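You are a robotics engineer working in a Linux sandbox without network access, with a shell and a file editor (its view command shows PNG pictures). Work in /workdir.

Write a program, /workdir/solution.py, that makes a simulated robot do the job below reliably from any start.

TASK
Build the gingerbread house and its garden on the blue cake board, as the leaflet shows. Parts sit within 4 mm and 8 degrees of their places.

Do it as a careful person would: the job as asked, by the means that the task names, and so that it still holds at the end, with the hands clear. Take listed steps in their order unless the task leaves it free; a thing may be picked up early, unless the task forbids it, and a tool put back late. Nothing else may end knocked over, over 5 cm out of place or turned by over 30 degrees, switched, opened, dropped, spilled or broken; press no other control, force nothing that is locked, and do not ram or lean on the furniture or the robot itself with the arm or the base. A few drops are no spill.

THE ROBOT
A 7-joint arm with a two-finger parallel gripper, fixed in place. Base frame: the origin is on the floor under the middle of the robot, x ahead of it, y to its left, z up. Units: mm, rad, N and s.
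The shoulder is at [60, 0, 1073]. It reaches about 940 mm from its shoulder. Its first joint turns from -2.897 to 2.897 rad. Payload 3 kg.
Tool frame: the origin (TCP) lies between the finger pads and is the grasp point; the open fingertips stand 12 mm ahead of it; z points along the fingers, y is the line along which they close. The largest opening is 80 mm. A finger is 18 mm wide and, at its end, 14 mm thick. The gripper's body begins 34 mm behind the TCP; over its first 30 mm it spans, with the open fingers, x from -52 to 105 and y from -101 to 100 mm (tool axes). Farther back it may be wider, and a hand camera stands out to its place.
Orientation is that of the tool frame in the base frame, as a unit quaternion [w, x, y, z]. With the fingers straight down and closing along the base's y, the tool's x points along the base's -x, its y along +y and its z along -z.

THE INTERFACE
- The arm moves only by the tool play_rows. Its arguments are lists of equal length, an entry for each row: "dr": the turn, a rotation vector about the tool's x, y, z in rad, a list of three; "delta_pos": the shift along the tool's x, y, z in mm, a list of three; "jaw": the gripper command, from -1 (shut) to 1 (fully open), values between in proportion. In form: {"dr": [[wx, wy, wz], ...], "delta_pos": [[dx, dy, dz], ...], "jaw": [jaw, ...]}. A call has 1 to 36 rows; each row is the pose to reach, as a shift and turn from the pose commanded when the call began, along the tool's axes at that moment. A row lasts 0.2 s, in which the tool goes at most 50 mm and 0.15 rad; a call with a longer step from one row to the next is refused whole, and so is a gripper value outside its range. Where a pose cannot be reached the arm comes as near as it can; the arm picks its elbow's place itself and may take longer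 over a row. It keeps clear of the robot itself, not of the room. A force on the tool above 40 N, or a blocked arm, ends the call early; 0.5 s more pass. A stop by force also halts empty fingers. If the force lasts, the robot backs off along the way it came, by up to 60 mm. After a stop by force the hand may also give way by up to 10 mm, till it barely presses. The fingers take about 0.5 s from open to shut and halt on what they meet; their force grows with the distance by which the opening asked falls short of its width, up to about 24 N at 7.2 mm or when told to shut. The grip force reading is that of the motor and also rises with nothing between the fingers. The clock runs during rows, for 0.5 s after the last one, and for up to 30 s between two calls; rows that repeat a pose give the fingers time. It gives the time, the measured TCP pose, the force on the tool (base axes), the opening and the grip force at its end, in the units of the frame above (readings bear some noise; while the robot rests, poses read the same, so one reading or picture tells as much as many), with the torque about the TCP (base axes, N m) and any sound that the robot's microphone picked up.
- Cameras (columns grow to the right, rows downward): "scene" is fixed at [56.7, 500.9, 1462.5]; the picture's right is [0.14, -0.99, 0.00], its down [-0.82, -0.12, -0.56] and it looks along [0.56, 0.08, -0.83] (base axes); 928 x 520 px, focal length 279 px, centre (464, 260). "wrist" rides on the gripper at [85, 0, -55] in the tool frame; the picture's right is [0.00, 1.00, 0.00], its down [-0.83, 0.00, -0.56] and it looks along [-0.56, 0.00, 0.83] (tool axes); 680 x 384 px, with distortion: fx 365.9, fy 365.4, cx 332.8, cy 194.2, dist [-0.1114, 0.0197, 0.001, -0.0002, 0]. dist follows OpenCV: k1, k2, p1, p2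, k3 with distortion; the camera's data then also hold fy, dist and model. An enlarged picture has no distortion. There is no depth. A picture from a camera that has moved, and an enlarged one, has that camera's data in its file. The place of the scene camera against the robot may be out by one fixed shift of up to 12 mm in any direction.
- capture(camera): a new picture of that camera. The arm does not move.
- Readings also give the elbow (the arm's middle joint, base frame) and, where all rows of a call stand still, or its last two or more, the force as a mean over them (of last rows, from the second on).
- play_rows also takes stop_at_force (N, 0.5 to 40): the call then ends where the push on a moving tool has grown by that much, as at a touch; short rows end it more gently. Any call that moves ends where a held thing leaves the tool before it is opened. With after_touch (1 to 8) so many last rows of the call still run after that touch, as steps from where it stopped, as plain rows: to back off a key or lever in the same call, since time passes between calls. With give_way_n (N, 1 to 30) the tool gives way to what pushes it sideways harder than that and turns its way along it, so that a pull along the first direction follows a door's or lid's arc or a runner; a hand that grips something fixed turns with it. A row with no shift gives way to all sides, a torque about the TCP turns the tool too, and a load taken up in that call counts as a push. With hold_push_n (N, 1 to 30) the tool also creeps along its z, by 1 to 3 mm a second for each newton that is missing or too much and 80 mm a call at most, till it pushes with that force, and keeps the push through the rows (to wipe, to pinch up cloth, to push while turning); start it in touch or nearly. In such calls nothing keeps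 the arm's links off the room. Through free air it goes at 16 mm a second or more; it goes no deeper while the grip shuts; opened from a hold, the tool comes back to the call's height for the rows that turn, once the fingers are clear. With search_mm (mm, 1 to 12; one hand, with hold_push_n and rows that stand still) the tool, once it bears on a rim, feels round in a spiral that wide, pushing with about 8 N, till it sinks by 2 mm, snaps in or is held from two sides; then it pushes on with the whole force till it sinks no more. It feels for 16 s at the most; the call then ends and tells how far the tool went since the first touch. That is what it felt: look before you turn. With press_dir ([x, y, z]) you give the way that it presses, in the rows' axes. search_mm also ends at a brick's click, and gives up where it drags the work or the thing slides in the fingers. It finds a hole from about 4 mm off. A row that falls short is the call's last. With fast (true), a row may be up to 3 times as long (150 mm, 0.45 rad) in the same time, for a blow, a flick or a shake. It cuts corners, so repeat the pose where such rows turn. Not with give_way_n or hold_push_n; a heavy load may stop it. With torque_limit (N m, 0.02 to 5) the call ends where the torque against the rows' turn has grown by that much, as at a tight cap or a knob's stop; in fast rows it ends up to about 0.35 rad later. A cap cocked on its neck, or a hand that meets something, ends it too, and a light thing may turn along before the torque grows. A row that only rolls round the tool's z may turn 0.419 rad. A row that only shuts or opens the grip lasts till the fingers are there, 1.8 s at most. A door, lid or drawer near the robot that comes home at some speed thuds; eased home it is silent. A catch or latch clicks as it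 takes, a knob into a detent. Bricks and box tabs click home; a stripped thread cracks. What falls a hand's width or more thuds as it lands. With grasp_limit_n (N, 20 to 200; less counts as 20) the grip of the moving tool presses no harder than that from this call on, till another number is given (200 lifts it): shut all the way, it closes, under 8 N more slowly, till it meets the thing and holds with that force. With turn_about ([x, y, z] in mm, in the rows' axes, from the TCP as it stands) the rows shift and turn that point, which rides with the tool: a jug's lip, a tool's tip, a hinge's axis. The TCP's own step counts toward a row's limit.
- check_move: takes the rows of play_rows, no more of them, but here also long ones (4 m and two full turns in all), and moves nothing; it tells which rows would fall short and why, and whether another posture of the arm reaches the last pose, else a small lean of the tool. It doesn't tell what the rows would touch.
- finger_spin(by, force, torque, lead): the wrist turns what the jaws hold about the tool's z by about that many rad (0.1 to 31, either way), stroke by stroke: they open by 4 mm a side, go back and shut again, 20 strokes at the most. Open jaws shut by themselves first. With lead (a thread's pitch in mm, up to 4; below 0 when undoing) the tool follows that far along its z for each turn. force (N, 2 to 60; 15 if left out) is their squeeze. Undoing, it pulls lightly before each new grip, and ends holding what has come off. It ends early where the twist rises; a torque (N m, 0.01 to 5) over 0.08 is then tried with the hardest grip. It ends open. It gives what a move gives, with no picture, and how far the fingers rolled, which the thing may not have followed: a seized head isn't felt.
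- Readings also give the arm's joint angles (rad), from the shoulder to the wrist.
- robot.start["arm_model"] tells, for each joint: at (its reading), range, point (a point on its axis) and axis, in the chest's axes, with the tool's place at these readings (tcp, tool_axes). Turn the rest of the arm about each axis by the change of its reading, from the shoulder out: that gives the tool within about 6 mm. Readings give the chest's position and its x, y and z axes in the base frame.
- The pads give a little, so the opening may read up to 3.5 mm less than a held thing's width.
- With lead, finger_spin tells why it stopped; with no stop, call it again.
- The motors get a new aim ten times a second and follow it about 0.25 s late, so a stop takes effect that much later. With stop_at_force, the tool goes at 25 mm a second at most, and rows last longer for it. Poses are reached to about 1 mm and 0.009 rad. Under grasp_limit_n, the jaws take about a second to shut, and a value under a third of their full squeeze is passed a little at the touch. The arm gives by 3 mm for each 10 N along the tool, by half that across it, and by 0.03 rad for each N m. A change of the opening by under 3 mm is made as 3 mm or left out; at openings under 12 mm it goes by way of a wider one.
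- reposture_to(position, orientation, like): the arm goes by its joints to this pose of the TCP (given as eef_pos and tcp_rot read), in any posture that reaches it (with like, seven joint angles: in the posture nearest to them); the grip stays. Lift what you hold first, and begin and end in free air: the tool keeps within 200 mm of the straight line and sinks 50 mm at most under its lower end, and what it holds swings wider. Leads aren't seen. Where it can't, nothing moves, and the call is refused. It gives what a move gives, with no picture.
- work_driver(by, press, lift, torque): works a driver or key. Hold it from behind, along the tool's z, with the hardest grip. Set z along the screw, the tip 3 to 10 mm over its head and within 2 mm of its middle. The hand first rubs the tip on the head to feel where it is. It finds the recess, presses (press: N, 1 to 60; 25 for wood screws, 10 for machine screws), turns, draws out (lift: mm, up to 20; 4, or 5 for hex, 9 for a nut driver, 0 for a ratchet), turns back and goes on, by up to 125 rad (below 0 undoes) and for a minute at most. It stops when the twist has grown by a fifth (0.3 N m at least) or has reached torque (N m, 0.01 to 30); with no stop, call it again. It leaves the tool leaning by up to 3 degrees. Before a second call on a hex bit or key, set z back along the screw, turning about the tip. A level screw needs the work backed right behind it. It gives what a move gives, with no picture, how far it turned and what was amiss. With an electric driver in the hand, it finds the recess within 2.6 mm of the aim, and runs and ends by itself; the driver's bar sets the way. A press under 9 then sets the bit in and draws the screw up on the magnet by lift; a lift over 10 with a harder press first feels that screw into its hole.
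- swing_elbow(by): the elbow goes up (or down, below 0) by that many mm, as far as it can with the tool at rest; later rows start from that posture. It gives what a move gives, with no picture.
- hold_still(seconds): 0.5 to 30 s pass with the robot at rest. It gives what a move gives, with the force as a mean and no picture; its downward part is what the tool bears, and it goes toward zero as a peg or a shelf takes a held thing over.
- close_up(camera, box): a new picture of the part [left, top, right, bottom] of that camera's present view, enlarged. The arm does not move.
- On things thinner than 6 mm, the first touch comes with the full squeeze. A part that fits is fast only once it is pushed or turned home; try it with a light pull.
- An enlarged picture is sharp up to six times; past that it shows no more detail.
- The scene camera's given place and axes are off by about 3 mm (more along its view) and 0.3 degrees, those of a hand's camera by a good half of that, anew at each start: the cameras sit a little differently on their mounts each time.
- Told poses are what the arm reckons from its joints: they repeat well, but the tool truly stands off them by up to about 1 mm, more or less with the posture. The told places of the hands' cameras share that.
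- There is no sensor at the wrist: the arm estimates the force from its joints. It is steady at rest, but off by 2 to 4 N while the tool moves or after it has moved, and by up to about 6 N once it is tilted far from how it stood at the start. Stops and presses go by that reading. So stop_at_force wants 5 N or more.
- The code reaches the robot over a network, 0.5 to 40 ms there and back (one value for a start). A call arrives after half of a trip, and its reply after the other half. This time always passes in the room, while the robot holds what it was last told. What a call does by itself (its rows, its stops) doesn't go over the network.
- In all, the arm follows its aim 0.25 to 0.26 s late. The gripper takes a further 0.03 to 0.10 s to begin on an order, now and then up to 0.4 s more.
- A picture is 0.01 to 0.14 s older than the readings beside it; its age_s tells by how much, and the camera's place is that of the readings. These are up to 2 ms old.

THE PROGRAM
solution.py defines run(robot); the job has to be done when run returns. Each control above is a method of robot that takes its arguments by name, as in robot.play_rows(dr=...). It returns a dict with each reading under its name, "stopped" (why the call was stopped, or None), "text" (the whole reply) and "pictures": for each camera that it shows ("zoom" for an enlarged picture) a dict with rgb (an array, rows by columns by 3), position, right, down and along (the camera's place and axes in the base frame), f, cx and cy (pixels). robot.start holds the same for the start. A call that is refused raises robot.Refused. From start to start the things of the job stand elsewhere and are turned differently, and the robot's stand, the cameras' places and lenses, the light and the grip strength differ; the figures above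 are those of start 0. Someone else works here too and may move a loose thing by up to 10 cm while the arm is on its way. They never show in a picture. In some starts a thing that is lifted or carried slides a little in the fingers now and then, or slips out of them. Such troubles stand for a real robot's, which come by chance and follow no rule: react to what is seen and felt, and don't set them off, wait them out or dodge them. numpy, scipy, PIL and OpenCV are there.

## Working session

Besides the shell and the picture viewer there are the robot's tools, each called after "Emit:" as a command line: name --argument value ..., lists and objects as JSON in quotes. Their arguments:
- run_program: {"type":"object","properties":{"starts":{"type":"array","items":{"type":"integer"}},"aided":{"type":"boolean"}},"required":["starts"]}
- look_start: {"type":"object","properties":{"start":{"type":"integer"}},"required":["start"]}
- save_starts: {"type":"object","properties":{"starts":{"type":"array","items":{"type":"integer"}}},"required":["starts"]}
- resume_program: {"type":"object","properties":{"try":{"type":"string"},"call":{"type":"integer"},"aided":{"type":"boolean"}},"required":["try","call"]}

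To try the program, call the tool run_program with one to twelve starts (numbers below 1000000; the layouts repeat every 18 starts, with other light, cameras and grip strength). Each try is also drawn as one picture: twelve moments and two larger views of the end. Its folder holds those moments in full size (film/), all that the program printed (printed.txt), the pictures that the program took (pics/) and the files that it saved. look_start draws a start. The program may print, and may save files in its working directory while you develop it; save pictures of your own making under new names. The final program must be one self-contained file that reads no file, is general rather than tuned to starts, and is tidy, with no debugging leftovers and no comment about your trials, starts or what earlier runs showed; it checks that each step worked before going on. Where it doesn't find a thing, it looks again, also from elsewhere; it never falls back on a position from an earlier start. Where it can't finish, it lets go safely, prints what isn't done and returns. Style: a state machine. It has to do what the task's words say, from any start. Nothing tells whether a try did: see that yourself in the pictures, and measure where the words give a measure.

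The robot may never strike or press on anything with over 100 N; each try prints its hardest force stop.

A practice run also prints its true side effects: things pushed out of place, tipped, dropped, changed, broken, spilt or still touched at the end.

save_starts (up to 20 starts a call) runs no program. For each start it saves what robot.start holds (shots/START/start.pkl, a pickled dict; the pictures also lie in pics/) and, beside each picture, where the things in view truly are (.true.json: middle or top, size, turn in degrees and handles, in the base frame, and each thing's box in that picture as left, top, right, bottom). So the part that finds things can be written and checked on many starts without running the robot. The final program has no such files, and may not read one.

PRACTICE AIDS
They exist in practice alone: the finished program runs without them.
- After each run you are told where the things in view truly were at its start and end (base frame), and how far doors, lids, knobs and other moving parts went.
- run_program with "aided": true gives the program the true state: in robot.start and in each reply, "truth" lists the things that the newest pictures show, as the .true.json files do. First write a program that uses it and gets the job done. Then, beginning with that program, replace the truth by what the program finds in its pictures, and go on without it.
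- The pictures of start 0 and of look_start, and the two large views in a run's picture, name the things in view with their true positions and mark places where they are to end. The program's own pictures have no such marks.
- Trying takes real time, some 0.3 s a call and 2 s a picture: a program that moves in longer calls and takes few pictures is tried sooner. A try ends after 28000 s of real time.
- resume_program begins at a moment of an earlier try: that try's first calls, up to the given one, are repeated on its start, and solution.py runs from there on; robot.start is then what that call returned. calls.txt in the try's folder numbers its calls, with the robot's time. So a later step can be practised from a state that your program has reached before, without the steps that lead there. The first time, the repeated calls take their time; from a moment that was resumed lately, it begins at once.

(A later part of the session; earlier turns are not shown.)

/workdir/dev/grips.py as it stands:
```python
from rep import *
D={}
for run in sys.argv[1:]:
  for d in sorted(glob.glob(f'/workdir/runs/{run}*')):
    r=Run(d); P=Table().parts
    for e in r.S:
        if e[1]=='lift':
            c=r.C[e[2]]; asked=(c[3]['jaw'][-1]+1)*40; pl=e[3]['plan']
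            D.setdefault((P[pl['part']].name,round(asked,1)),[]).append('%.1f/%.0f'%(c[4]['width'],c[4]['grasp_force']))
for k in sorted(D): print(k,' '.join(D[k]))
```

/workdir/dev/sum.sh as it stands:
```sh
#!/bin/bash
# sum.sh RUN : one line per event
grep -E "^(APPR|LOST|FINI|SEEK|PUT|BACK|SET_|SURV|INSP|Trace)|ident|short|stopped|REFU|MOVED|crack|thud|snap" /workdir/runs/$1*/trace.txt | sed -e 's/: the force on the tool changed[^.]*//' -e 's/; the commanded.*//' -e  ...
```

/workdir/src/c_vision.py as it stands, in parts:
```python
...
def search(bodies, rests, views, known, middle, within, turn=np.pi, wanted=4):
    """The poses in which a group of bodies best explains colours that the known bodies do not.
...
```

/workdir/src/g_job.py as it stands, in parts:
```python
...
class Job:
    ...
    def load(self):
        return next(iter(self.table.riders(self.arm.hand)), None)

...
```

Emit:
run_program --starts '[0,4,6,8,10,14,15,9]' --aided true

```text
start 0: the program ran to its end; ended at 1069 s after 668 calls; force stops 0; side effects: house fence0 broken; picture: runs/025_start0/film.png
truly, at the start (base frame, mm): cake board middle [362.0, 427.0, 754.0], turned -51.0 degrees; gingerbread gable middle [189.0, 648.0, 802.0], turned -45.0 degrees; gingerbread wall middle [98.0, 665.0, 779.0], turned -45.0 degrees; gingerbread roof middle [551.0, 262.0, 757.0], turned -43.0 degrees; dark tree biscuit middle [6.0, 607.0, 785.0], turned -45.0 degrees; pale tree biscuit middle [43.0, 644.0, 789.0], turned -45.0 degrees; fence wafer middle [-32.0, 569.0, 767.0], turned -45.0 degrees; candy stick middle [124.0, 488.0, 778.0], turned -45.0 degrees; gingerbread gable middle [198.0, 714.0, 802.0], turned -45.0 degrees; gingerbread wall middle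 [177.0, 585.0, 779.0], turned -45.0 degrees; gingerbread roof middle [631.0, 187.0, 757.0], turned -43.0 degrees; dark tree biscuit middle [69.0, 543.0, 785.0], turned -45.0 degrees; pale tree biscuit middle [107.0, 581.0, 789.0], turned -45.0 degrees; fence wafer middle [32.0, 506.0, 767.0], turned -45.0 degrees; candy stick middle [162.0, 525.0, 778.0], turned -45.0 degrees; chocolate door middle [87.0, 450.0, 773.0], turned -45.0 degrees
truly, at the end (base frame, mm): cake board middle [362.0, 427.0, 754.0], turned -51.0 degrees; gingerbread gable middle [361.0, 426.0, 806.0], turned -51.0 degrees; gingerbread roof middle [368.0, 485.0, 843.0], turned 129.0 degrees; dark tree biscuit middle [276.0, 495.0, 789.0], turned 39.0 degrees; pale tree biscuit middle [410.0, 329.0, 793.0], turned 129.0 degrees; fence wafer middle [-12092.0, 354.0, -59983.0], turned -45.0 degrees; candy stick middle [124.0, 488.0, 778.0], turned -45.0 degrees; gingerbread gable middle [426.0, 479.0, 806.0], turned -51.0 degrees; gingerbread roof middle [420.0, 420.0, 843.0], turned -52.0 degrees; dark tree biscuit middle [410.0, 329.0, 789.0], turned 39.0 degrees; pale tree biscuit middle [276.0, 495.0, 793.0], turned 129.0 degrees; fence wafer middle [339.0, 310.0, 771.0], turned -51.0 degrees; candy stick middle [162.0, 525.0, 778.0], turned -45.0 degrees; chocolate door middle [345.0, 414.0, 777.0], turned 129.0 degrees; biscuit chimney middle [394.0, 453.0, 877.0], turned -51.0 degrees; gumdrop middle [293.0, 431.0, 765.0], turned -47.0 degrees
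Not done: fence, candy stick, candy stick
real 1386 s, sim 1069 s, calls 668

start 4: the program ran to its end; ended at 1067 s after 729 calls; force stops 0; side effects: none; picture: runs/025_start4/film.png
truly, at the start (base frame, mm): cake board middle [397.0, 374.0, 754.0], turned -44.0 degrees; gingerbread gable middle [260.0, 662.0, 802.0], turned -49.0 degrees; gingerbread wall middle [170.0, 685.0, 779.0], turned -49.0 degrees; gingerbread roof middle [647.0, 283.0, 757.0], turned -43.0 degrees; dark tree biscuit middle [74.0, 634.0, 785.0], turned -49.0 degrees; pale tree biscuit middle [114.0, 668.0, 789.0], turned -49.0 degrees; fence wafer middle [34.0, 599.0, 767.0], turned -49.0 degrees; candy stick middle [185.0, 507.0, 778.0], turned -49.0 degrees; gingerbread gable middle [274.0, 727.0, 802.0], turned -49.0 degrees; gingerbread wall middle [244.0, 600.0, 779.0], turned -49.0 degrees; gingerbread roof middle [727.0, 208.0, 757.0], turned -43.0 degrees; dark tree biscuit middle [133.0, 566.0, 785.0], turned -49.0 degrees; pale tree biscuit middle [173.0, 600.0, 789.0], turned -49.0 degrees; fence wafer middle [93.0, 531.0, 767.0], turned -49.0 degrees; candy stick middle [225.0, 541.0, 778.0], turned -49.0 degrees; chocolate door middle [144.0, 472.0, 773.0], turned -49.0 degrees
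truly, at the end (base frame, mm): cake board middle [397.0, 374.0, 754.0], turned -44.0 degrees; gingerbread gable middle [396.0, 372.0, 806.0], turned -44.0 degrees; gingerbread roof middle [395.0, 432.0, 843.0], turned 136.0 degrees; dark tree biscuit middle [302.0, 429.0, 789.0], turned 47.0 degrees; pale tree biscuit middle [302.0, 429.0, 793.0], turned -44.0 degrees; fence wafer middle [277.0, 362.0, 771.0], turned -44.0 degrees; candy stick middle [316.0, 324.0, 782.0], turned 69.0 degrees; gingerbread gable middle [454.0, 432.0, 806.0], turned -44.0 degrees; gingerbread wall middle [387.0, 438.0, 783.0], turned -134.0 degrees; gingerbread roof middle [455.0, 373.0, 843.0], turned -44.0 degrees; dark tree biscuit middle [457.0, 282.0, 789.0], turned 47.0 degrees; pale tree biscuit middle [457.0, 282.0, 793.0], turned 136.0 degrees; fence wafer middle [389.0, 254.0, 771.0], turned -44.0 degrees; candy stick middle [351.0, 290.0, 782.0], turned -88.0 degrees; chocolate door middle [381.0, 358.0, 777.0], turned 136.0 degrees; biscuit chimney middle [425.0, 403.0, 877.0], turned 136.0 degrees
The house and its garden are built.
real 1470 s, sim 1067 s, calls 729

start 6: the program ran to its end; ended at 114 s after 57 calls; force stops 0; side effects: none; picture: runs/025_start6/film.png
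truly, at the start (base frame, mm): cake board middle [476.0, 472.0, 754.0], turned -47.0 degrees; gingerbread gable middle [331.0, 740.0, 802.0], turned -42.0 degrees; gingerbread wall middle [239.0, 751.0, 779.0], turned -42.0 degrees; gingerbread roof middle [708.0, 345.0, 757.0], turned -42.0 degrees; dark tree biscuit middle [151.0, 687.0, 785.0], turned -42.0 degrees; pale tree biscuit middle [186.0, 727.0, 789.0], turned -42.0 degrees; fence wafer middle [115.0, 648.0, 767.0], turned -42.0 degrees; candy stick middle [276.0, 576.0, 778.0], turned -42.0 degrees; gingerbread gable middle [336.0, 806.0, 802.0], turned -42.0 degrees; gingerbread wall middle [323.0, 676.0, 779.0], turned -42.0 degrees; gingerbread roof middle [789.0, 270.0, 757.0], turned -42.0 degrees; dark tree biscuit middle [218.0, 628.0, 785.0], turned -42.0 degrees; pale tree biscuit middle [253.0, 667.0, 789.0], turned -42.0 degrees; fence wafer middle [183.0, 588.0, 767.0], turned -42.0 degrees; candy stick middle [311.0, 615.0, 778.0], turned -42.0 degrees; chocolate door middle [241.0, 536.0, 773.0], turned -42.0 degrees
truly, at the end (base frame, mm): cake board middle [476.0, 472.0, 754.0], turned -47.0 degrees; gingerbread gable middle [475.0, 471.0, 806.0], turned -47.0 degrees; gingerbread wall middle [239.0, 751.0, 779.0], turned -42.0 degrees; gingerbread roof middle [708.0, 345.0, 757.0], turned -42.0 degrees; dark tree biscuit middle [151.0, 687.0, 785.0], turned -42.0 degrees; pale tree biscuit middle [186.0, 727.0, 789.0], turned -42.0 degrees; fence wafer middle [115.0, 648.0, 767.0], turned -42.0 degrees; candy stick middle [276.0, 576.0, 778.0], turned -42.0 degrees; gingerbread gable middle [336.0, 806.0, 802.0], turned -42.0 degrees; gingerbread wall middle [323.0, 676.0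, 779.0], turned -42.0 degrees; gingerbread roof middle [789.0, 270.0, 757.0], turned -42.0 degrees; dark tree biscuit middle [218.0, 628.0, 785.0], turned -42.0 degrees; pale tree biscuit middle [253.0, 667.0, 789.0], turned -42.0 degrees; fence wafer middle [183.0, 588.0, 767.0], turned -42.0 degrees; candy stick middle [311.0, 615.0, 778.0], turned -42.0 degrees; chocolate door middle [241.0, 536.0, 773.0], turned -42.0 degrees
Not done: gable, wall, wall, door, roof, roof, chimney, dark tree, dark tree, pale tree, pale tree, orange gumdrop, purple gumdrop, yellow gumdrop, fence, fence, candy stick, candy stick
real 203 s, sim 114 s, calls 57

start 8: the program ran to its end; ended at 1237 s after 782 calls; force stops 0; side effects: house fence0 broken; picture: runs/025_start8/film.png
truly, at the start (base frame, mm): cake board middle [464.0, 373.0, 754.0], turned 133.0 degrees; gingerbread gable middle [286.0, 636.0, 802.0], turned -38.0 degrees; gingerbread wall middle [194.0, 641.0, 779.0], turned -38.0 degrees; gingerbread roof middle [690.0, 232.0, 757.0], turned -51.0 degrees; dark tree biscuit middle [109.0, 573.0, 785.0], turned -38.0 degrees; pale tree biscuit middle [142.0, 614.0, 789.0], turned -38.0 degrees; fence wafer middle [77.0, 531.0, 767.0], turned -38.0 degrees; candy stick middle [241.0, 469.0, 778.0], turned -38.0 degrees; gingerbread gable middle [288.0, 702.0, 802.0], turned -38.0 degrees; gingerbread wall middle [282.0, 572.0, 779.0], turned -38.0 degrees; gingerbread roof middle [759.0, 146.0, 757.0], turned -51.0 degrees; dark tree biscuit middle [180.0, 517.0, 785.0], turned -38.0 degrees; pale tree biscuit middle [213.0, 559.0, 789.0], turned -38.0 degrees; fence wafer middle [147.0, 475.0, 767.0], turned -38.0 degrees; candy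 stick middle [274.0, 510.0, 778.0], turned -38.0 degrees; chocolate door middle [209.0, 427.0, 773.0], turned -38.0 degrees
truly, at the end (base frame, mm): cake board middle [464.0, 373.0, 754.0], turned 133.0 degrees; gingerbread gable middle [466.0, 375.0, 806.0], turned -47.0 degrees; gingerbread wall middle [400.0, 384.0, 783.0], turned -137.0 degrees; gingerbread roof middle [406.0, 377.0, 843.0], turned 133.0 degrees; dark tree biscuit middle [555.0, 312.0, 789.0], turned -137.0 degrees; pale tree biscuit middle [410.0, 469.0, 793.0], turned -48.0 degrees; fence wafer middle [-11985.0, 318.0, -59983.0], turned -38.0 degrees; candy stick middle [241.0, 469.0, 778.0], turned -38.0 degrees; gingerbread gable middle [404.0, 318.0, 806.0], turned -47.0 degrees; gingerbread roof middle [463.0, 315.0, 843.0], turned -47.0 degrees; dark tree biscuit middle [410.0, 469.0, 789.0], turned 42.0 degrees; pale tree biscuit middle [555.0, 311.0, 793.0], turned -47.0 degrees; fence wafer middle [585.0, 378.0, 771.0], turned -48.0 degrees; candy stick middle [274.0, 510.0, 778.0], turned -38.0 degrees; chocolate door middle [480.0, 388.0, 777.0], turned -48.0 degrees; biscuit chimney middle [434.0, 346.0, 877.0], turned -47.0 degrees
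, line 1853, in run
    state = state()
  File "solution.py", line 1532, in seek
    guesses = [part.T, *self.guesses, *table.sightings(part, views, middle, 220)]
                                       ~~~~~~~~~~~~~~~^^^^^^^^^^^^^^^^^^^^^^^^^^
  File "solution.py", line 1339, in sightings
    return [T for _, T in search([part], rests, views, self.others(part), middle, within, wanted=6)]
                          ~~~~~~^^^^^^^^^^^^^^^^^^^^^^^^^^^^^^^^^^^^^^^^^^^^^^^^^^^^^^^^^^^^^^^^^^^
  File "solution.py", line 769, in search
    points, ways, materials = probes(bodies)
                              ~~~~~~^^^^^^^^
  File "solution.py", line 754, in probes
    chosen = CHANCE.choice(len(found), count, False, share / share.sum())
  File "numpy/random/_generator.pyx", line 864, in numpy.random._generator.Generator.choice
ValueError: a must be a positive integer unless no samples are taken

real 1585 s, sim 1237 s, calls 782

start 10: the program ran to its end; ended at 145 s after 78 calls; force stops 0; side effects: none; picture: runs/025_start10/film.png
truly, at the start (base frame, mm): cake board middle [568.0, 442.0, 754.0], turned 42.0 degrees; gingerbread gable middle [435.0, 695.0, 802.0], turned -53.0 degrees; gingerbread wall middle [347.0, 723.0, 779.0], turned -53.0 degrees; gingerbread roof middle [819.0, 305.0, 757.0], turned -46.0 degrees; dark tree biscuit middle [248.0, 679.0, 785.0], turned -53.0 degrees; pale tree biscuit middle [290.0, 711.0, 789.0], turned -53.0 degrees; fence wafer middle [205.0, 647.0, 767.0], turned -53.0 degrees; candy stick middle [349.0, 545.0, 778.0], turned -53.0 degrees; gingerbread gable middle [453.0, 758.0, 802.0], turned -53.0 degrees; gingerbread wall middle [414.0, 634.0, 779.0], turned -53.0 degrees; gingerbread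 roof middle [895.0, 226.0, 757.0], turned -46.0 degrees; dark tree biscuit middle [302.0, 607.0, 785.0], turned -53.0 degrees; pale tree biscuit middle [344.0, 639.0, 789.0], turned -53.0 degrees; fence wafer middle [259.0, 575.0, 767.0], turned -53.0 degrees; candy stick middle [391.0, 577.0, 778.0], turned -53.0 degrees; chocolate door middle [306.0, 513.0, 773.0], turned -53.0 degrees
truly, at the end (base frame, mm): cake board middle [568.0, 442.0, 754.0], turned 42.0 degrees; gingerbread gable middle [513.0, 503.0, 806.0], turned -138.0 degrees; gingerbread wall middle [347.0, 723.0, 779.0], turned -53.0 degrees; gingerbread roof middle [819.0, 305.0, 757.0], turned -46.0 degrees; dark tree biscuit middle [248.0, 679.0, 785.0], turned -53.0 degrees; pale tree biscuit middle [290.0, 711.0, 789.0], turned -53.0 degrees; fence wafer middle [205.0, 647.0, 767.0], turned -53.0 degrees; candy stick middle [349.0, 545.0, 778.0], turned -53.0 degrees; gingerbread gable middle [454.0, 758.0, 807.0], turned -53.0 degrees; gingerbread wall middle [414.0, 634.0, 779.0], turned -53.0 degrees; gingerbread roof middle [895.0, 226.0, 757.0], turned -46.0 degrees; dark tree biscuit middle [302.0, 607.0, 785.0], turned -53.0 degrees; pale tree biscuit middle [344.0, 639.0, 789.0], turned -53.0 degrees; fence wafer middle [259.0, 575.0, 767.0], turned -53.0 degrees; candy stick middle [391.0, 576.0, 778.0], turned -53.0 degrees; chocolate door middle [306.0, 513.0, 773.0], turned -53.0 degrees
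Not done: gable, wall, wall, door, roof, roof, chimney, dark tree, dark tree, pale tree, pale tree, orange gumdrop, purple gumdrop, yellow gumdrop, fence, fence, candy stick, candy stick
real 230 s, sim 145 s, calls 78

start 14: the program ran to its end; ended at 1000 s after 603 calls; force stops 0; side effects: none; picture: runs/025_start14/film.png
truly, at the start (base frame, mm): cake board middle [455.0, 456.0, 754.0], turned 52.0 degrees; gingerbread gable middle [287.0, 687.0, 802.0], turned -46.0 degrees; gingerbread wall middle [196.0, 704.0, 779.0], turned -46.0 degrees; gingerbread roof middle [677.0, 316.0, 757.0], turned -45.0 degrees; dark tree biscuit middle [103.0, 647.0, 785.0], turned -46.0 degrees; pale tree biscuit middle [141.0, 684.0, 789.0], turned -46.0 degrees; fence wafer middle [65.0, 610.0, 767.0], turned -46.0 degrees; candy stick middle [221.0, 527.0, 778.0], turned -46.0 degrees; gingerbread gable middle [296.0, 752.0, 802.0], turned -46.0 degrees; gingerbread wall middle [274.0, 624.0, 779.0], turned -46.0 degrees; gingerbread roof middle [754.0, 237.0, 757.0], turned -45.0 degrees; dark tree biscuit middle [166.0, 583.0, 785.0], turned -46.0 degrees; pale tree biscuit middle [204.0, 620.0, 789.0], turned -46.0 degrees; fence wafer middle [128.0, 545.0, 767.0], turned -46.0 degrees; candy stick middle [259.0, 564.0, 778.0], turned -46.0 degrees; chocolate door middle [183.0, 490.0, 773.0], turned -46.0 degrees
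truly, at the end (base frame, mm): cake board middle [455.0, 456.0, 754.0], turned 52.0 degrees; gingerbread gable middle [456.0, 455.0, 806.0], turned -128.0 degrees; gingerbread wall middle [392.0, 440.0, 783.0], turned -38.0 degrees; gingerbread roof middle [397.0, 447.0, 843.0], turned -128.0 degrees; dark tree biscuit middle [541.0, 525.0, 789.0], turned -38.0 degrees; pale tree biscuit middle [541.0, 525.0, 793.0], turned 52.0 degrees; fence wafer middle [65.0, 610.0, 767.0], turned -46.0 degrees; candy stick middle [221.0, 527.0, 778.0], turned -46.0 degrees; gingerbread gable middle [390.0, 506.0, 806.0], turned 52.0 degrees; gingerbread wall middle [455.0, 522.0, 783.0], turned -38.0 degrees; gingerbread roof middle [449.0, 513.0, 843.0], turned 52.0 degrees; dark tree biscuit middle [409.0, 356.0, 789.0], turned 142.0 degrees; pale tree biscuit middle [408.0, 357.0, 793.0], turned -128.0 degrees; fence wafer middle [128.0, 546.0, 767.0], turned -46.0 degrees; candy stick middle [259.0, 564.0, 778.0], turned -46.0 degrees; chocolate door middle [472.0, 443.0, 777.0], turned -128.0 degrees
Not done: orange gumdrop, fence, fence, candy stick, candy stick
real 1415 s, sim 1000 s, calls 603

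start 15: the program ran to its end; ended at 1166 s after 774 calls; force stops 0; side effects: none; picture: runs/025_start15/film.png
truly, at the start (base frame, mm): cake board middle [440.0, 515.0, 754.0], turned -43.0 degrees; gingerbread gable middle [295.0, 756.0, 802.0], turned -47.0 degrees; gingerbread wall middle [205.0, 775.0, 779.0], turned -47.0 degrees; gingerbread roof middle [691.0, 378.0, 757.0], turned -43.0 degrees; dark tree biscuit middle [111.0, 719.0, 785.0], turned -47.0 degrees; pale tree biscuit middle [150.0, 756.0, 789.0], turned -47.0 degrees; fence wafer middle [73.0, 683.0, 767.0], turned -47.0 degrees; candy stick middle [227.0, 597.0, 778.0], turned -47.0 degrees; gingerbread gable middle [306.0, 821.0, 802.0], turned -47.0 degrees; gingerbread wall middle [282.0, 693.0, 779.0], turned -47.0 degrees; gingerbread roof middle [771.0, 303.0, 757.0], turned -43.0 degrees; dark tree biscuit middle [173.0, 654.0, 785.0], turned -47.0 degrees; pale tree biscuit middle [211.0, 690.0, 789.0], turned -47.0 degrees; fence wafer middle [135.0, 617.0, 767.0], turned -47.0 degrees; candy stick middle [265.0, 634.0, 778.0], turned -47.0 degrees; chocolate door middle [188.0, 561.0, 773.0], turned -47.0 degrees
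truly, at the end (base frame, mm): cake board middle [440.0, 515.0, 754.0], turned -43.0 degrees; gingerbread gable middle [440.0, 514.0, 806.0], turned -43.0 degrees; gingerbread roof middle [499.0, 516.0, 843.0], turned -43.0 degrees; dark tree biscuit middle [346.0, 570.0, 789.0], turned -134.0 degrees; pale tree biscuit middle [346.0, 570.0, 793.0], turned -43.0 degrees; fence wafer middle [434.0, 395.0, 771.0], turned -43.0 degrees; candy stick middle [395.0, 431.0, 782.0], turned -156.0 degrees; gingerbread gable middle [497.0, 574.0, 806.0], turned -43.0 degrees; gingerbread wall middle [431.0, 580.0, 783.0], turned 47.0 degrees; gingerbread roof middle [438.0, 573.0, 843.0], turned 137.0 degrees; dark tree biscuit middle [501.0, 423.0, 789.0], turned 47.0 degrees; pale tree biscuit middle [501.0, 423.0, 793.0], turned -43.0 degrees; fence wafer middle [321.0, 502.0, 771.0], turned -43.0 degrees; candy stick middle [360.0, 465.0, 782.0], turned 114.0 degrees; chocolate door middle [426.0, 499.0, 777.0], turned 136.0 degrees; biscuit chimney middle [469.0, 545.0, 877.0], turned 137.0 degrees
The house and its garden are built.
real 1576 s, sim 1166 s, calls 774

start 9: the program ran to its end; ended at 906 s after 538 calls; force stops 0; side effects: none; picture: runs/025_start9/film.png
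truly, at the start (base frame, mm): cake board middle [527.0, 301.0, 754.0], turned -45.0 degrees; gingerbread gable middle [366.0, 542.0, 802.0], turned -45.0 degrees; gingerbread wall middle [274.0, 559.0, 779.0], turned -45.0 degrees; gingerbread roof middle [752.0, 175.0, 757.0], turned -44.0 degrees; dark tree biscuit middle [182.0, 501.0, 785.0], turned -45.0 degrees; pale tree biscuit middle [220.0, 538.0, 789.0], turned -45.0 degrees; fence wafer middle [145.0, 463.0, 767.0], turned -45.0 degrees; candy stick middle [301.0, 382.0, 778.0], turned -45.0 degrees; gingerbread gable middle [375.0, 608.0, 802.0], turned -45.0 degrees; gingerbread wall middle [354.0, 479.0, 779.0], turned -45.0 degrees; gingerbread roof middle [772.0, 32.0, 757.0], turned -43.0 degrees; dark tree biscuit middle [246.0, 437.0, 785.0], turned -45.0 degrees; pale tree biscuit middle [284.0, 474.0, 789.0], turned -45.0 degrees; fence wafer middle [209.0, 400.0, 767.0], turned -45.0 degrees; candy stick middle [339.0, 419.0, 778.0], turned -45.0 degrees; chocolate door middle [264.0, 344.0, 773.0], turned -45.0 degrees
truly, at the end (base frame, mm): cake board middle [527.0, 301.0, 754.0], turned -45.0 degrees; gingerbread gable middle [525.0, 299.0, 806.0], turned -45.0 degrees; gingerbread wall middle [519.0, 365.0, 783.0], turned -135.0 degrees; gingerbread roof middle [526.0, 359.0, 843.0], turned 135.0 degrees; dark tree biscuit middle [584.0, 207.0, 789.0], turned 45.0 degrees; pale tree biscuit middle [584.0, 207.0, 793.0], turned 135.0 degrees; fence wafer middle [145.0, 463.0, 767.0], turned -45.0 degrees; candy stick middle [301.0, 382.0, 778.0], turned -45.0 degrees; gingerbread gable middle [585.0, 358.0, 806.0], turned -45.0 degrees; gingerbread wall middle [591.0, 292.0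, 783.0], turned -135.0 degrees; gingerbread roof middle [585.0, 299.0, 843.0], turned -45.0 degrees; dark tree biscuit middle [433.0, 358.0, 789.0], turned 45.0 degrees; pale tree biscuit middle [433.0, 357.0, 793.0], turned 135.0 degrees; fence wafer middle [208.0, 399.0, 767.0], turned -45.0 degrees; candy stick middle [339.0, 419.0, 778.0], turned -45.0 degrees; chocolate door middle [512.0, 285.0, 777.0], turned 135.0 degrees
Not done: orange gumdrop, fence, fence, candy stick, candy stick
real 1294 s, sim 906 s, calls 538
```

```bash
cd /workdir; for s in 0 8; do echo "== $s"; dev/sum.sh 025_start$s 120 | grep -v "^ident.*\[0\.[89].*" | tail -32; done
```

```text
== 0
AP @257 chimney [-0.6 0 34.9|-18.8 0 179.0] open 40/40 try 1
ident chimney [285,286] [0.78,0.78] [-0.1 0.5 0|-0.1 0 0.2] 
AP @287 dark tree [0 0 54.0|0 0 90.0] open 48/48 try 1
ident dark tree [313,314] [0.78,0.78] [0 0.2 0|-0.1 -0.1 -0.1] 
AP @315 dark tree [0 0.6 53.9|-9.4 9.4 89.6] open 48/48 try 1
held dark tree [336,337] as 0.81 best 0.88 MOVED [-0.5 -0.2 -0.3|-0.1 0.1 -0.1] 
AP @348 pale tree [0 1.1 53.8|-17.3 -17.3 -88.8] open 48/42 try 1
held pale tree [372] as 0.80 best 0.91 MOVED [-0.3 0.3 -0.6|-0.1 -1.3 0] 
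AP @393 pale tree [0 1.1 53.8|-17.3 -17.3 -88.8] open 48/42 try 1
held pale tree [427] as 0.84 best 0.90 MOVED [1.1 0.1 -1.9|-0.5 -0.5 -0.1] 
#432 play n11 d[5.8,0.1,15.0] f[-0.7,-0.9,0.9] w33.3 g6 STOP 11
AP @441 purple gumdrop [1.1 0 20.8|34.3 0 176.7] open 34/34 drop 4.0 try 1
ident purple gumdrop [480,481] [0.74,0.75] [-0.5 -0.2 0|0.1 0 0.1] 
AP @482 orange gumdrop [0.4 1.0 20.8|-21.6 -14.4 -110.9] open 34/34 drop 4.0 try 1
ident orange gumdrop [518,519] [0.67,0.64] [-0.3 -1.0 0|0.1 0 -0.1] 
AP @520 yellow gumdrop [1.0 -0.4 20.8|30.1 -6.0 154.9] open 34/34 drop 4.0 try 1
held yellow gumdrop [538,539] as 0.51 best 0.63 MOVED [0.9 0.4 -0.1|-0.1 -1.4 0] 
AP @554 fence [0 0 30.0|0 0 -90.0] open 74/74 drop 1.0 try 1
SEEK @571 
ident fence [574,577,581] False [0.12,0.15,0.04,0.07,0.01,0.02,0.01,0.1,0.1,0.13,0.06,0.11,0.07,0.12] at[-31.8 568.4 749
AP @582 fence [0 0 30.0|0 0 90.0] open 74/74 drop 1.0 try 1
SURVEY @615 
ident fence [618,621] False [0,0,0,0,0,0,0,0,0,0,0,0] at[0 0 -5000.0|0 0 0] 
ident fence [618,621,625,628] False [0,0,0,0,0,0,0,0,0,0,0,0] at[0 0 -5000.0|0 0 0] 
ident fence [618,621,625,628,631,634] False [0,0,0,0,0,0,0,0,0,0,0,0] at[0 0 -5000.0|0 0 0] 
ident fence [618,621,625,628,631,634,638,641] False [0,0,0,0,0,0,0,0,0,0,0,0] at[0 0 -5000.0|0 0 0] 
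SURVEY @641 
ident fence [644,647] False [0,0,0,0,0,0,0,0,0,0,0,0] at[0 0 -5000.0|0 0 0] 
ident fence [644,647,650,653] False [0,0,0,0,0,0,0,0,0,0,0,0] at[0 0 -5000.0|0 0 0] 
ident fence [644,647,650,653,656,659] False [0,0,0,0,0,0,0,0,0,0,0,0] at[0 0 -5000.0|0 0 0] 
ident fence [644,647,650,653,656,659,663,666] False [0,0,0,0,0,0,0,0,0,0,0,0] at[0 0 -5000.0|0 0 0] 
FINISH @666 
== 8
held pale tree [402,403] as 0.88 best 0.94 MOVED [-0.9 0.1 -0.8|0 1.7 0.2] 
AP @434 purple gumdrop [-0.4 1.0 20.8|-13.0 -19.4 -66.6] open 34/34 drop 4.0 try 1
held purple gumdrop [452,453] as 0.61 best 0.67 MOVED [-0.9 0.5 -0.2|0 -2.1 0] 
ident purple gumdrop [468,469] [0.7,0.81] [-0.9 0.1 1.8|8.4 5.9 1.5] 
SEEK @469 
ident purple gumdrop [473,476,480] [0.68,0.78,0.65,0.67,0.5,0.46,0.56,0.58,0.6,0.63,0.53,0.58,0.47,0.56,0.59,0.65] [-2.3
AP @481 yellow gumdrop [0.4 1.0 20.8|-21.6 -14.4 -110.9] open 34/34 drop 4.0 try 1
held yellow gumdrop [504,505] as 0.49 best 0.65 MOVED [0 0.8 -0.7|-0.1 -1.0 0] 
AP @517 orange gumdrop [-1.4 0.6 20.6|-40.9 8.1 152.7] open 34/34 drop 4.0 try 1
ident orange gumdrop [547,548] [0.69,0.69] [-0.7 -0.1 0|0.1 0 -0.1] 
AP @549 purple gumdrop [-0.8 2.0 20.1|-43.8 29.3 105.8] open 34/34 try 2
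#570 play n9 d[-8.8,0,8.7] f[-0.7,-0.1,1.1] w17.8 g10 STOP 9
ident purple gumdrop [577,578] [0.74,0.77] [-0.1 0.5 0|-0.1 0 0] 
AP @579 fence [0 0 30.0|0 0 -90.0] open 74/74 drop 1.0 try 1
SEEK @597 
ident fence [601,604,608] [0.21,0.31,0.3,0.49,0.3,0.47,0.3,0.38,0.22,0.26,0.22,0.47,0.3,0.36] at[75.0 514.2 741.3|9.5 -2
AP @609 fence [0 0 30.0|0 0 90.0] open 74/74 drop 1.0 try 1
AP @643 fence [0 -1.2 29.7|18.8 18.8 -88.6] open 74/74 drop 1.0
SEEK @658 
ident fence [663,666,670] [0.48,0.49,0.24,0.24,0.2,0.26,0.2,0.19,0.27,0.28,0.19,0.37,0.27,0.28] at[73.9 514.7 741.3|9.4 
AP @672 fence [0 -1.2 29.7|18.8 18.8 -88.6] open 74/74 drop 1.0
SEEK @687 
ident fence [692,695,699] [0.47,0.48,0.19,0.32,0.21,0.25,0.23,0.48,0.26,0.28,0.22,0.33,0.19,0.5] at[72.9 515.4 741.5|9.3
AP @701 fence [0 1.2 29.7|-18.8 18.8 88.6] open 74/74 drop 1.0
SEEK @709 
ident fence [712,715,719] [0.49,0.5,0.21,0.36,0.19,0.33,0.14,0.3,0.18,0.26,0.19,0.19,0.22,0.3] at[73.8 514.9 741.2|9.4 -
AP @721 fence [0 -1.2 29.7|18.8 18.8 -88.6] open 74/74 drop 1.0
SEEK @740 
ident fence [744,747,751] [0.48,0.5,0.23,0.3,0.21,0.24,0.21,0.25,0.21,0.38,0.23,0.35,0.2,0.23] at[74.4 514.3 741.2|9.2 -
AP @753 fence [0 -1.2 29.7|18.8 18.8 -88.6] open 74/74 drop 1.0
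SEEK @771 
Traceback (most recent call last):
```

```bash
cd /workdir; for s in 6 10; do echo "== $s"; tail -32 runs/025_start$s/trace.txt | cut -c1-170; done
```

```text
== 6
  fit gable [32] 0.97 [0.1 0.1 -0.0|-0.1 0.0 -0.1] err[0.7, -0.9, 1.5] 0 t0
   #33 play n2 d[0.4, -0.2, 0.0] f[1.1, -0.7, 1.5] w21.1 g0 
   #34 play n2 d[-0.1, 0.3, 0.1] f[1.0, -0.6, 1.4] w21.1 g0 
   #35 play n2 d[-0.1, 0.2, 0.0] f[1.7, -0.8, 1.2] w21.1 g0 
   #36 play n14 d[16.8, -0.2, 37.7] f[0.5, -1.4, 0.9] w21.1 g0 
   #37 play n3 d[0.0, 0.0, 0.0] f[0.4, -2.3, 0.8] w10.2 g0 
   #38 play n3 d[0.0, 0.0, 0.0] f[0.4, -2.1, 1.1] w6.7 g9 
LIFT @38 t84 real166 
   #39 play n6 d[-6.5, 0.0, -14.6] f[0.9, -1.9, -0.4] w6.7 g9 
   #40 play n5 d[-10.2, 0.1, -22.8] f[-0.5, -1.6, 0.0] w6.7 g9 
CARRY @40 t88 real171 
   #42 play n18 d[260.5, 104.1, -116.0] f[-0.8, -1.9, 0.2] w6.7 g9 
  held gable [43] as 0.97 best 0.97   err[0.1, -1.1, 0.9] -0 t0
  fit board [43] 0.82 [0.4 -0.2 0.6|0.0 0.0 0.2] err[-0.4, -0.4, 1.3] -0 t0
INSERT @43 t92 real178 
   #44 play n6 d[8.6, -0.0, 19.4] f[0.4, -1.9, -0.7] w6.7 g9 
  held gable [45] as 0.96 best 0.97   err[0.9, -1.2, 0.8] -0 t0
  fit board [45] 0.83 [0.7 0.3 0.5|-0.0 0.0 -0.1] err[0.3, -0.7, 1.1] -0 t0
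   #46 play n2 d[1.1, 0.5, -0.2] f[0.3, -0.9, -1.6] w6.7 g9 
   #47 play n12 d[7.0, -0.0, 15.8] f[0.2, -2.1, 3.0] w6.7 g9 
  held gable [48] as 0.70 best 0.96 MOVED [0.0 -0.4 0.0|-0.0 0.6 -0.2]  err[1.1, -1.2, 1.1] 1 t0
  fit board [48] 0.84 [-0.5 0.1 0.6|-0.0 0.0 0.1] err[-0.0, -0.3, 1.3] -0 t0
RELEASE @48 t98 real189 gable off [1.3 1.0 -0.0|-0.0 -0.6 -0.1]
   #49 play n3 d[0.0, 0.0, 0.0] f[0.7, -1.6, -0.4] w20.5 g0 
   #50 play n12 d[-18.3, 0.0, -41.4] f[0.1, -1.4, -1.3] w20.5 g0 
CHECK @50 t103 real194 gable off [0.0 -0.0 0.0|0.0 0.0 -0.0]
   #52 play n26 d[-22.5, 45.1, -51.6] f[0.1, 0.3, -1.6] w20.5 g0 
  fit board [53, 54] 0.83 [-0.7 -0.4 0.3|-0.1 0.0 -0.1] err[-0.8, -0.1, 1.0] -0 t0
  ident gable [53, 54] True [0.91, 0.91] [0.0 0.1 0.2|0.0 0.0 0.0]  err[-0.8, -0.1, 1.0] -0 t0
CHOOSE @54 t109 real200 
FINISH @55 t109 real201 
   #57 play n15 d[112.3, -7.7, -78.3] f[-0.6, 0.1, -2.0] w20.5 g0 
== 10
CHOOSE @50 t102 real192 
APPROACH @51 t102 real193 gable grip [46.8 -0.0 58.4|57.1 -0.0 170.7] open 21/21 drop 0.0 try 1
   #52 play n3 d[0.0, 0.0, 0.0] f[-1.4, -0.2, 1.2] w20.5 g0 
   #54 play n14 d[-221.4, -131.0, 62.8] f[-2.2, -0.5, 1.9] w20.5 g0 
  fit rack [55] 0.81 [0.1 0.1 0.2|0.0 -0.0 -0.1]
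  fit gable [55] 0.89 [0.2 0.0 -0.0|-0.0 -0.0 -0.1] err[0.9, -0.8, 0.8] -0 t0
GRASP @55 t107 real197 
   #56 play n2 d[1.2, -0.4, 0.3] f[-0.7, -1.4, 2.2] w20.5 g0 
  fit gable [57] 0.90 [-0.0 0.2 0.0|-0.1 -0.0 0.1] err[1.0, -0.6, 0.8] -0 t0
   #58 play n24 d[41.7, 0.0, 55.7] f[-1.2, -0.9, 1.0] w20.5 g0 
   #59 play n3 d[0.0, 0.0, 0.0] f[-1.5, -1.4, 0.8] w9.0 g0 
   #60 play n3 d[0.0, 0.0, 0.0] f[-1.8, -0.7, 2.8] w5.8 g15 
LIFT @60 t116 real205 
   #61 play n6 d[-9.7, -0.0, -12.8] f[0.1, -0.1, 0.6] w6.1 g0 
LOST @61 t118 real207 
   #62 play n3 d[0.0, 0.0, 0.0] f[0.1, 0.0, 0.6] w20.8 g0 
   #63 play n10 d[-30.2, -0.1, -39.8] f[-1.5, -1.1, 2.0] w20.8 g0 
SEEK @63 t122 real210 
   #66 play n19 d[23.4, 336.0, -201.8] f[-2.0, 0.1, 0.9] w20.8 g0 
   short row 2 (row 2: the arm is stretched; short by 35.0 mm and 0.035 rad; no clear posture reaches the last pose from here; it does with the tool turned by [0.297, -0
   short row 3 (row 3: the arm is stretched; short by 36.0 mm and 0.175 rad; no clear posture reaches the last pose from here; it does with the tool turned by [0.524, 0.
  fit rack [] 0.00 [0.0 0.0 0.0|0.0 0.0 0.0]
  locate rack [] False 0.00 [306.4 512.0 750.0|0.0 0.0 -53.1] 
  ident gable [] False [0.0, 0.0, 0.0, 0.0, 0.0, 0.0] at[454.0 757.4 750.3|-0.1 0.0 -53.2]  err[0.0, -0.6, -4.2] -0 t5
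CHOOSE @68 t126 real216 
SURVEY @68 t126 real216 
   #70 play n26 d[415.3, -253.9, -68.0] f[-1.1, -0.6, 0.4] w20.8 g0 
   #73 play n28 d[364.6, 550.6, 92.8] f[-1.0, -0.2, -0.1] w20.8 g0 
  locate gable [71, 74] True 0.48 [460.7 766.5 744.4|-0.0 -0.0 -48.8] 
CHOOSE @74 t139 real227 
FINISH @76 t139 real228 
   #78 play n17 d[100.7, -0.1, 97.0] f[-0.4, 1.1, 0.5] w20.8 g0 
```

```bash
cd /workdir; for s in 0 8 4 15; do echo "== $s"; grep -A22 "APPROACH.*fence.*try 1" runs/025_start$s/trace.txt | grep -E "APPR|fit fence|n3 d\[0.0, 0.0, 0.0|n10|n2 " | head -16| cut -c1-125; done
```

```text
== 0
APPROACH @554 t857 real1166 fence grip [0.0 0.0 30.0|0.0 0.0 -90.0] open 74/74 drop 1.0 try 1
   #555 play n3 d[0.0, 0.0, 0.0] f[0.4, -0.1, 0.5] w73.6 g0 
  fit fence [559, 560] 0.88 [-0.0 0.1 0.1|0.1 -0.0 -0.0] err[0.5, 0.5, 1.1] 0 t0
  fit fence [562, 563] 0.90 [-0.1 0.3 0.1|0.1 -0.0 -0.1] err[0.6, 0.7, 1.1] -0 t0
   #564 play n10 d[-0.1, 0.0, 27.8] f[1.4, -1.4, 1.8] w73.6 g0 
   #565 play n2 d[0.2, -0.0, 0.1] f[1.5, -1.2, 1.7] w73.6 g0 
   #566 play n2 d[0.3, -0.0, -0.0] f[1.6, -1.3, 1.6] w73.6 g0 
   #567 play n2 d[0.3, -0.0, -0.0] f[1.3, -1.1, 0.6] w73.6 g0 
   #568 play n3 d[0.0, 0.0, 0.0] f[1.3, -0.3, 0.9] w62.6 g0 
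   #569 play n3 d[0.0, 0.0, 0.0] f[1.1, -0.1, 1.1] w59.9 g0 
   #570 play n3 d[0.0, 0.0, 0.0] f[1.0, -0.3, 0.9] w73.9 g0 
APPROACH @582 t902 real1213 fence grip [0.0 0.0 30.0|0.0 0.0 90.0] open 74/74 drop 1.0 try 1
   #583 play n3 d[0.0, 0.0, 0.0] f[0.3, -0.6, -1.2] w73.9 g0 
  fit fence [587, 588] 0.87 [-0.0 -0.1 0.1|0.0 0.1 -0.1] err[-1.7, -0.6, 0.7] 0 t0
  fit fence [590, 591] 0.89 [-0.1 1.0 0.2|-0.1 0.0 -0.1] err[-1.0, 0.2, 0.9] 0 t0
   #592 play n2 d[-1.1, 0.0, -0.3] f[0.2, -0.7, 0.2] w73.9 g0 
== 8
APPROACH @579 t918 real1309 fence grip [0.0 0.0 30.0|0.0 0.0 -90.0] open 74/74 drop 1.0 try 1
   #580 play n3 d[0.0, 0.0, 0.0] f[0.5, 2.5, -0.8] w73.7 g0 
  fit fence [585, 586] 0.88 [0.0 0.2 0.1|0.2 0.0 -0.0] err[0.2, 0.6, 1.0] -0 t0
  fit fence [588, 589] 0.89 [0.3 -0.0 0.1|0.1 0.0 -0.1] err[0.4, 0.4, 1.1] -0 t0
   #590 play n2 d[-0.2, 0.6, 0.2] f[-0.5, 1.4, -0.5] w73.7 g0 
   #591 play n2 d[-0.1, 0.3, 0.3] f[0.6, 2.2, -1.1] w73.7 g0 
   #592 play n2 d[-0.2, -0.2, 0.2] f[0.4, 2.2, -1.1] w73.7 g0 
   #593 play n10 d[-0.2, 0.0, 27.8] f[-0.5, 1.0, 0.0] w73.7 g0 
   #594 play n3 d[0.0, 0.0, 0.0] f[-0.4, 1.0, 0.0] w62.6 g0 
   #595 play n3 d[0.0, 0.0, 0.0] f[-0.4, 0.9, 0.1] w59.9 g0 
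   #596 play n3 d[0.0, 0.0, 0.0] f[-0.4, 1.0, -0.1] w73.9 g0 
APPROACH @609 t962 real1351 fence grip [0.0 0.0 30.0|0.0 0.0 90.0] open 74/74 drop 1.0 try 1
   #610 play n3 d[0.0, 0.0, 0.0] f[0.5, 1.6, -1.2] w73.9 g0 
  fit fence [613, 614] 0.94 [-0.0 -0.3 0.2|0.0 0.1 0.0] err[0.2, 0.4, 0.9] -0 t0
  fit fence [616, 617] 0.93 [-0.1 -0.4 0.1|0.0 0.0 0.0] err[-0.1, 0.2, 1.0] -0 t0
   #618 play n10 d[0.0, 0.0, 27.8] f[0.3, 1.6, -1.3] w73.9 g0 
== 4
APPROACH @564 t862 real1236 fence grip [0.0 0.0 30.0|0.0 0.0 90.0] open 74/74 drop 1.0 try 1
   #565 play n3 d[0.0, 0.0, 0.0] f[-0.8, 0.4, -3.1] w73.8 g0 
  fit fence [569, 570] 0.93 [-0.0 -0.1 0.1|0.1 0.1 0.1] err[-0.8, -0.8, 1.3] 0 t0
  fit fence [572, 573] 0.89 [0.4 0.6 0.1|-0.1 0.0 -0.1] err[-0.0, -0.7, 1.4] -0 t0
   #574 play n2 d[-0.9, -0.4, -0.2] f[-2.1, 0.1, -1.0] w73.8 g0 
   #575 play n2 d[0.0, -0.2, -0.3] f[-1.7, 0.2, -1.9] w73.8 g0 
   #576 play n10 d[0.0, -0.0, 27.8] f[-1.6, 0.1, 0.0] w73.8 g0 
   #577 play n3 d[0.0, 0.0, 0.0] f[-1.6, 0.0, 0.0] w61.8 g0 
   #578 play n3 d[0.0, 0.0, 0.0] f[-1.6, 0.1, 0.1] w60.0 g2 
APPROACH @602 t904 real1288 fence grip [0.0 0.0 30.0|0.0 0.0 90.0] open 74/74 drop 1.0 try 1
   #603 play n3 d[0.0, 0.0, 0.0] f[0.3, 0.5, -3.6] w74.0 g0 
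  fit fence [607, 608] 0.92 [-0.0 -0.2 0.2|0.1 0.0 0.1] err[-0.2, -0.7, 0.9] 0 t0
  fit fence [610, 611] 0.92 [-0.3 -0.5 0.0|-0.0 0.0 0.0] err[-0.7, -0.8, 0.9] 0 t0
   #612 play n2 d[0.8, 0.1, 0.1] f[-0.7, -0.1, 0.0] w74.0 g0 
   #613 play n2 d[0.3, -0.1, 0.1] f[-0.5, 0.2, -0.3] w74.0 g0 
   #614 play n10 d[0.0, -0.0, 27.8] f[-1.6, 0.6, -0.3] w74.0 g0 
== 15
APPROACH @640 t987 real1373 fence grip [0.0 0.0 30.0|0.0 0.0 90.0] open 74/74 drop 1.0 try 1
   #641 play n3 d[0.0, 0.0, 0.0] f[1.2, -0.2, -0.6] w73.3 g0 
  fit fence [644, 645] 0.91 [0.0 -0.1 0.1|0.3 -0.0 0.0] err[-0.3, -1.0, 1.3] -0 t0
  fit fence [647, 648] 0.92 [-0.0 -0.0 0.0|0.1 -0.0 -0.1] err[-0.3, -1.0, 1.4] -0 t0
   #649 play n2 d[0.3, -0.0, 0.2] f[0.6, 0.5, -1.1] w73.3 g0 
   #650 play n2 d[0.2, -0.1, -0.2] f[0.8, 0.6, -1.2] w73.3 g0 
   #651 play n10 d[0.2, -0.0, 27.8] f[1.0, 0.6, 1.0] w73.3 g0 
   #652 play n3 d[0.0, 0.0, 0.0] f[1.0, 0.6, 1.0] w62.4 g0 
   #653 play n3 d[0.0, 0.0, 0.0] f[1.0, 0.6, 1.0] w59.8 g2 
APPROACH @673 t1025 real1420 fence grip [0.0 0.0 30.0|0.0 0.0 90.0] open 74/74 drop 1.0 try 1
   #674 play n3 d[0.0, 0.0, 0.0] f[1.4, -0.7, -1.9] w73.9 g0 
  fit fence [677, 678] 0.91 [0.0 0.0 0.1|0.3 0.0 0.0] err[-0.5, -0.9, 1.3] -0 t0
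  fit fence [680, 681] 0.90 [-0.2 0.4 0.1|0.0 -0.0 -0.1] err[-0.4, -0.5, 1.4] -0 t0
   #682 play n10 d[0.1, 0.1, 27.8] f[0.6, -0.4, -0.8] w73.9 g0 
   #683 play n3 d[0.0, 0.0, 0.0] f[0.7, -0.5, -0.9] w61.8 g0 
   #684 play n3 d[0.0, 0.0, 0.0] f[0.7, -0.5, -0.9] w59.8 g4 
```

```bash
cd /workdir/dev; python3 - <<'E'
import pickle,re,glob
for f in sorted(glob.glob('/workdir/runs/025_*/log.pkl')):
    L=pickle.load(open(f,'rb'))
    C=[e for e in L if e[0]=='call' and 'width' in e[4] and e[2]=='play_rows']
    for i,e in enumerate(C):
        m=re.search('heard.*',e[4]['text'])
        if m:
            print(f[14:26],[(c[1],round((c[3]['jaw'][-1]+1)*40,1),c[4]['width'],c[4]['grasp_force'],c[4]['time_s']) for c in C[i-2:i+2]],m.group(0)); K=list(e[4])
print(K)
import numpy as np
# free-air closings and openings: reading minus rounded order
for f in sorted(glob.glob('/workdir/runs/025_*/log.pkl')):
    L=pickle.load(open(f,'rb')); C=[e for e in L if e[0]=='call' and 'width' in e[4] and e[2]=='play_rows']
    o=lambda c:(c[3]['jaw'][-1]+1)*40
    cl=[(round(o(b),1),b[4]['width']) for a,b in zip(C,C[1:]) if o(b)<o(a)-2 and b[4]['grasp_force']<0.6]
    print(f[14:26],' '.join('%g>%g'%x for x in cl[:22]))
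E
python3 grips.py 025_start0 025_start4 025_start8 025_start9 025_start14 025_start15
```

```text
025_start0/l [(567, 74.0, 73.6, 0.1, 877.7), (568, 62.2, 62.6, 0.0, 879.0), (569, 59.3, 59.9, 0.0, 880.7), (570, 74.0, 73.9, 0.0, 881.8)] heard: crash
025_start8/l [(593, 74.0, 73.7, 0.0, 936.7), (594, 62.2, 62.6, 0.1, 938.0), (595, 59.3, 59.9, 0.2, 939.7), (596, 74.0, 73.9, 0.1, 941.0)] heard: crash
['stopped', 'text', 'time_s', 'eef_pos', 'tcp_rot', 'force', 'mean force', 'torque', 'width', 'grasp_force', 'joint angles', 'elbow', "joints allow a turn about the tool's z of", 'chest position', 'chest axes', 'heard', 'truth']
025_start0/l 21>21.5 9.2>9.1 9.2>10.1 9.2>10 9.2>9.1 31.7>31.5 30.2>30.5 30.2>30.1 28.2>28 35.7>35.2 35.7>35.2 35.7>35.2 35.7>35.2 33.5>33.3 21.7>21.3 21.7>21.7 21.7>21.6 62.2>62.6 59.3>59.9 62.2>61.9
025_start10/ 21>21.1 9.2>9.9 9.2>9
025_start14/ 21>21.4 9.2>8.5 9.2>8.6 9.2>8.6 9.2>9.2 31.7>31.6 30.2>30.2 30.2>30.1 28.2>28.4 35.7>36 35.7>35.2 35.7>35.3 35.7>35.4 33.5>33.2 21.7>21.2 21.7>21.6 21.7>21.4
025_start15/ 21>21.4 9.2>8.6 9.2>10.2 9.2>9 9.2>9 9.2>9 9.2>9 31.7>31.4 30.2>30.1 30.2>30.1 28.2>27.8 35.7>35.8 35.7>35.8 35.7>35.5 35.7>35.2 33.5>33.3 21.7>21.1 21.7>21.4 21.7>21.4 62.2>62.4 62.2>61.8 26>25.9
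025_start4/l 21>20.8 9.2>9.5 9.2>9 9.2>9 9.2>8.8 31.7>31.2 30.2>30.5 30.2>30.5 28.2>28.2 35.7>36 35.7>35.2 35.7>35.5 35.7>35.5 33.5>33.2 21.7>22.2 21.7>21.5 21.7>21.8 62.2>61.8 62.2>62 26>26 14.2>14 14.2>14
025_start6/l 21>21.1 9.2>10.2
025_start8/l 21>20.9 9.2>9.8 9.2>10 9.2>9.2 9.2>9.2 31.7>31.6 30.2>30.4 28.2>28.6 35.7>36 35.7>36.1 35.7>36.2 35.7>36.2 33.5>33.2 21.7>22.2 21.7>21.7 21.7>21.6 21.7>21.7 62.2>62.6 59.3>59.9 62.2>61.9 62.2>61.9 59.3>58.9
025_start9/l 21>20.8 9.2>10 9.2>8.4 9.2>8.9 9.2>10 31.7>31.3 30.2>30.2 30.2>30 28.2>28.1 35.7>35.9 35.7>36.2 35.7>36.2 35.7>35.1 33.5>33.2 21.7>22.1 21.7>21.3
('candy stick', 8.8) 12.0/8 12.0/8 12.2/16 11.5/14
('chimney', 24.0) 27.2/10 26.0/6 26.0/9 25.9/9 26.0/5 25.9/9
('dark tree', 31.0) 33.2/7 33.2/7 33.2/6 33.5/8 33.1/8 33.2/8 33.2/12 33.2/12 33.1/8 33.4/10 33.0/8 33.3/10
('door', 26.2) 29.5/10 29.5/10 29.3/14 29.2/15 29.2/13 29.1/15
('fence', 59.3) 59.9/3 60.0/2 60.0/2 59.9/3 59.8/2 59.8/4
('gable', 2.8) 6.1/21 6.0/10 6.5/19 6.5/20 6.0/15 6.6/16 6.2/28 6.5/19 6.2/31 6.2/15 5.1/11 6.4/17 6.4/18
('orange gumdrop', 15.3) 17.6/7 17.5/8 17.8/10 17.6/9
('pale tree', 31.0) 33.2/8 33.2/7 33.5/7 33.5/7 33.4/8 33.2/8 33.2/12 33.2/12 33.4/7 33.4/7 33.3/6 33.3/8
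('purple gumdrop', 15.3) 17.7/6 17.8/9 17.8/10 17.8/11 17.3/11 17.5/8 17.3/10
('roof', 25.3) 28.0/11 28.0/9 28.5/10 28.2/9 27.8/12 27.6/14 27.8/13 27.8/13 28.1/13 28.4/14 28.2/14 27.8/15
('wall', 2.8) 6.6/12 6.5/22 6.5/18 6.2/19 6.6/16 6.6/14 6.2/28 6.2/28 5.6/13 6.6/14 6.4/18 5.4/11 5.1/13
('yellow gumdrop', 15.3) 17.6/7 17.5/8 17.6/10 17.3/11 17.4/9 17.6/10 17.3/11
```

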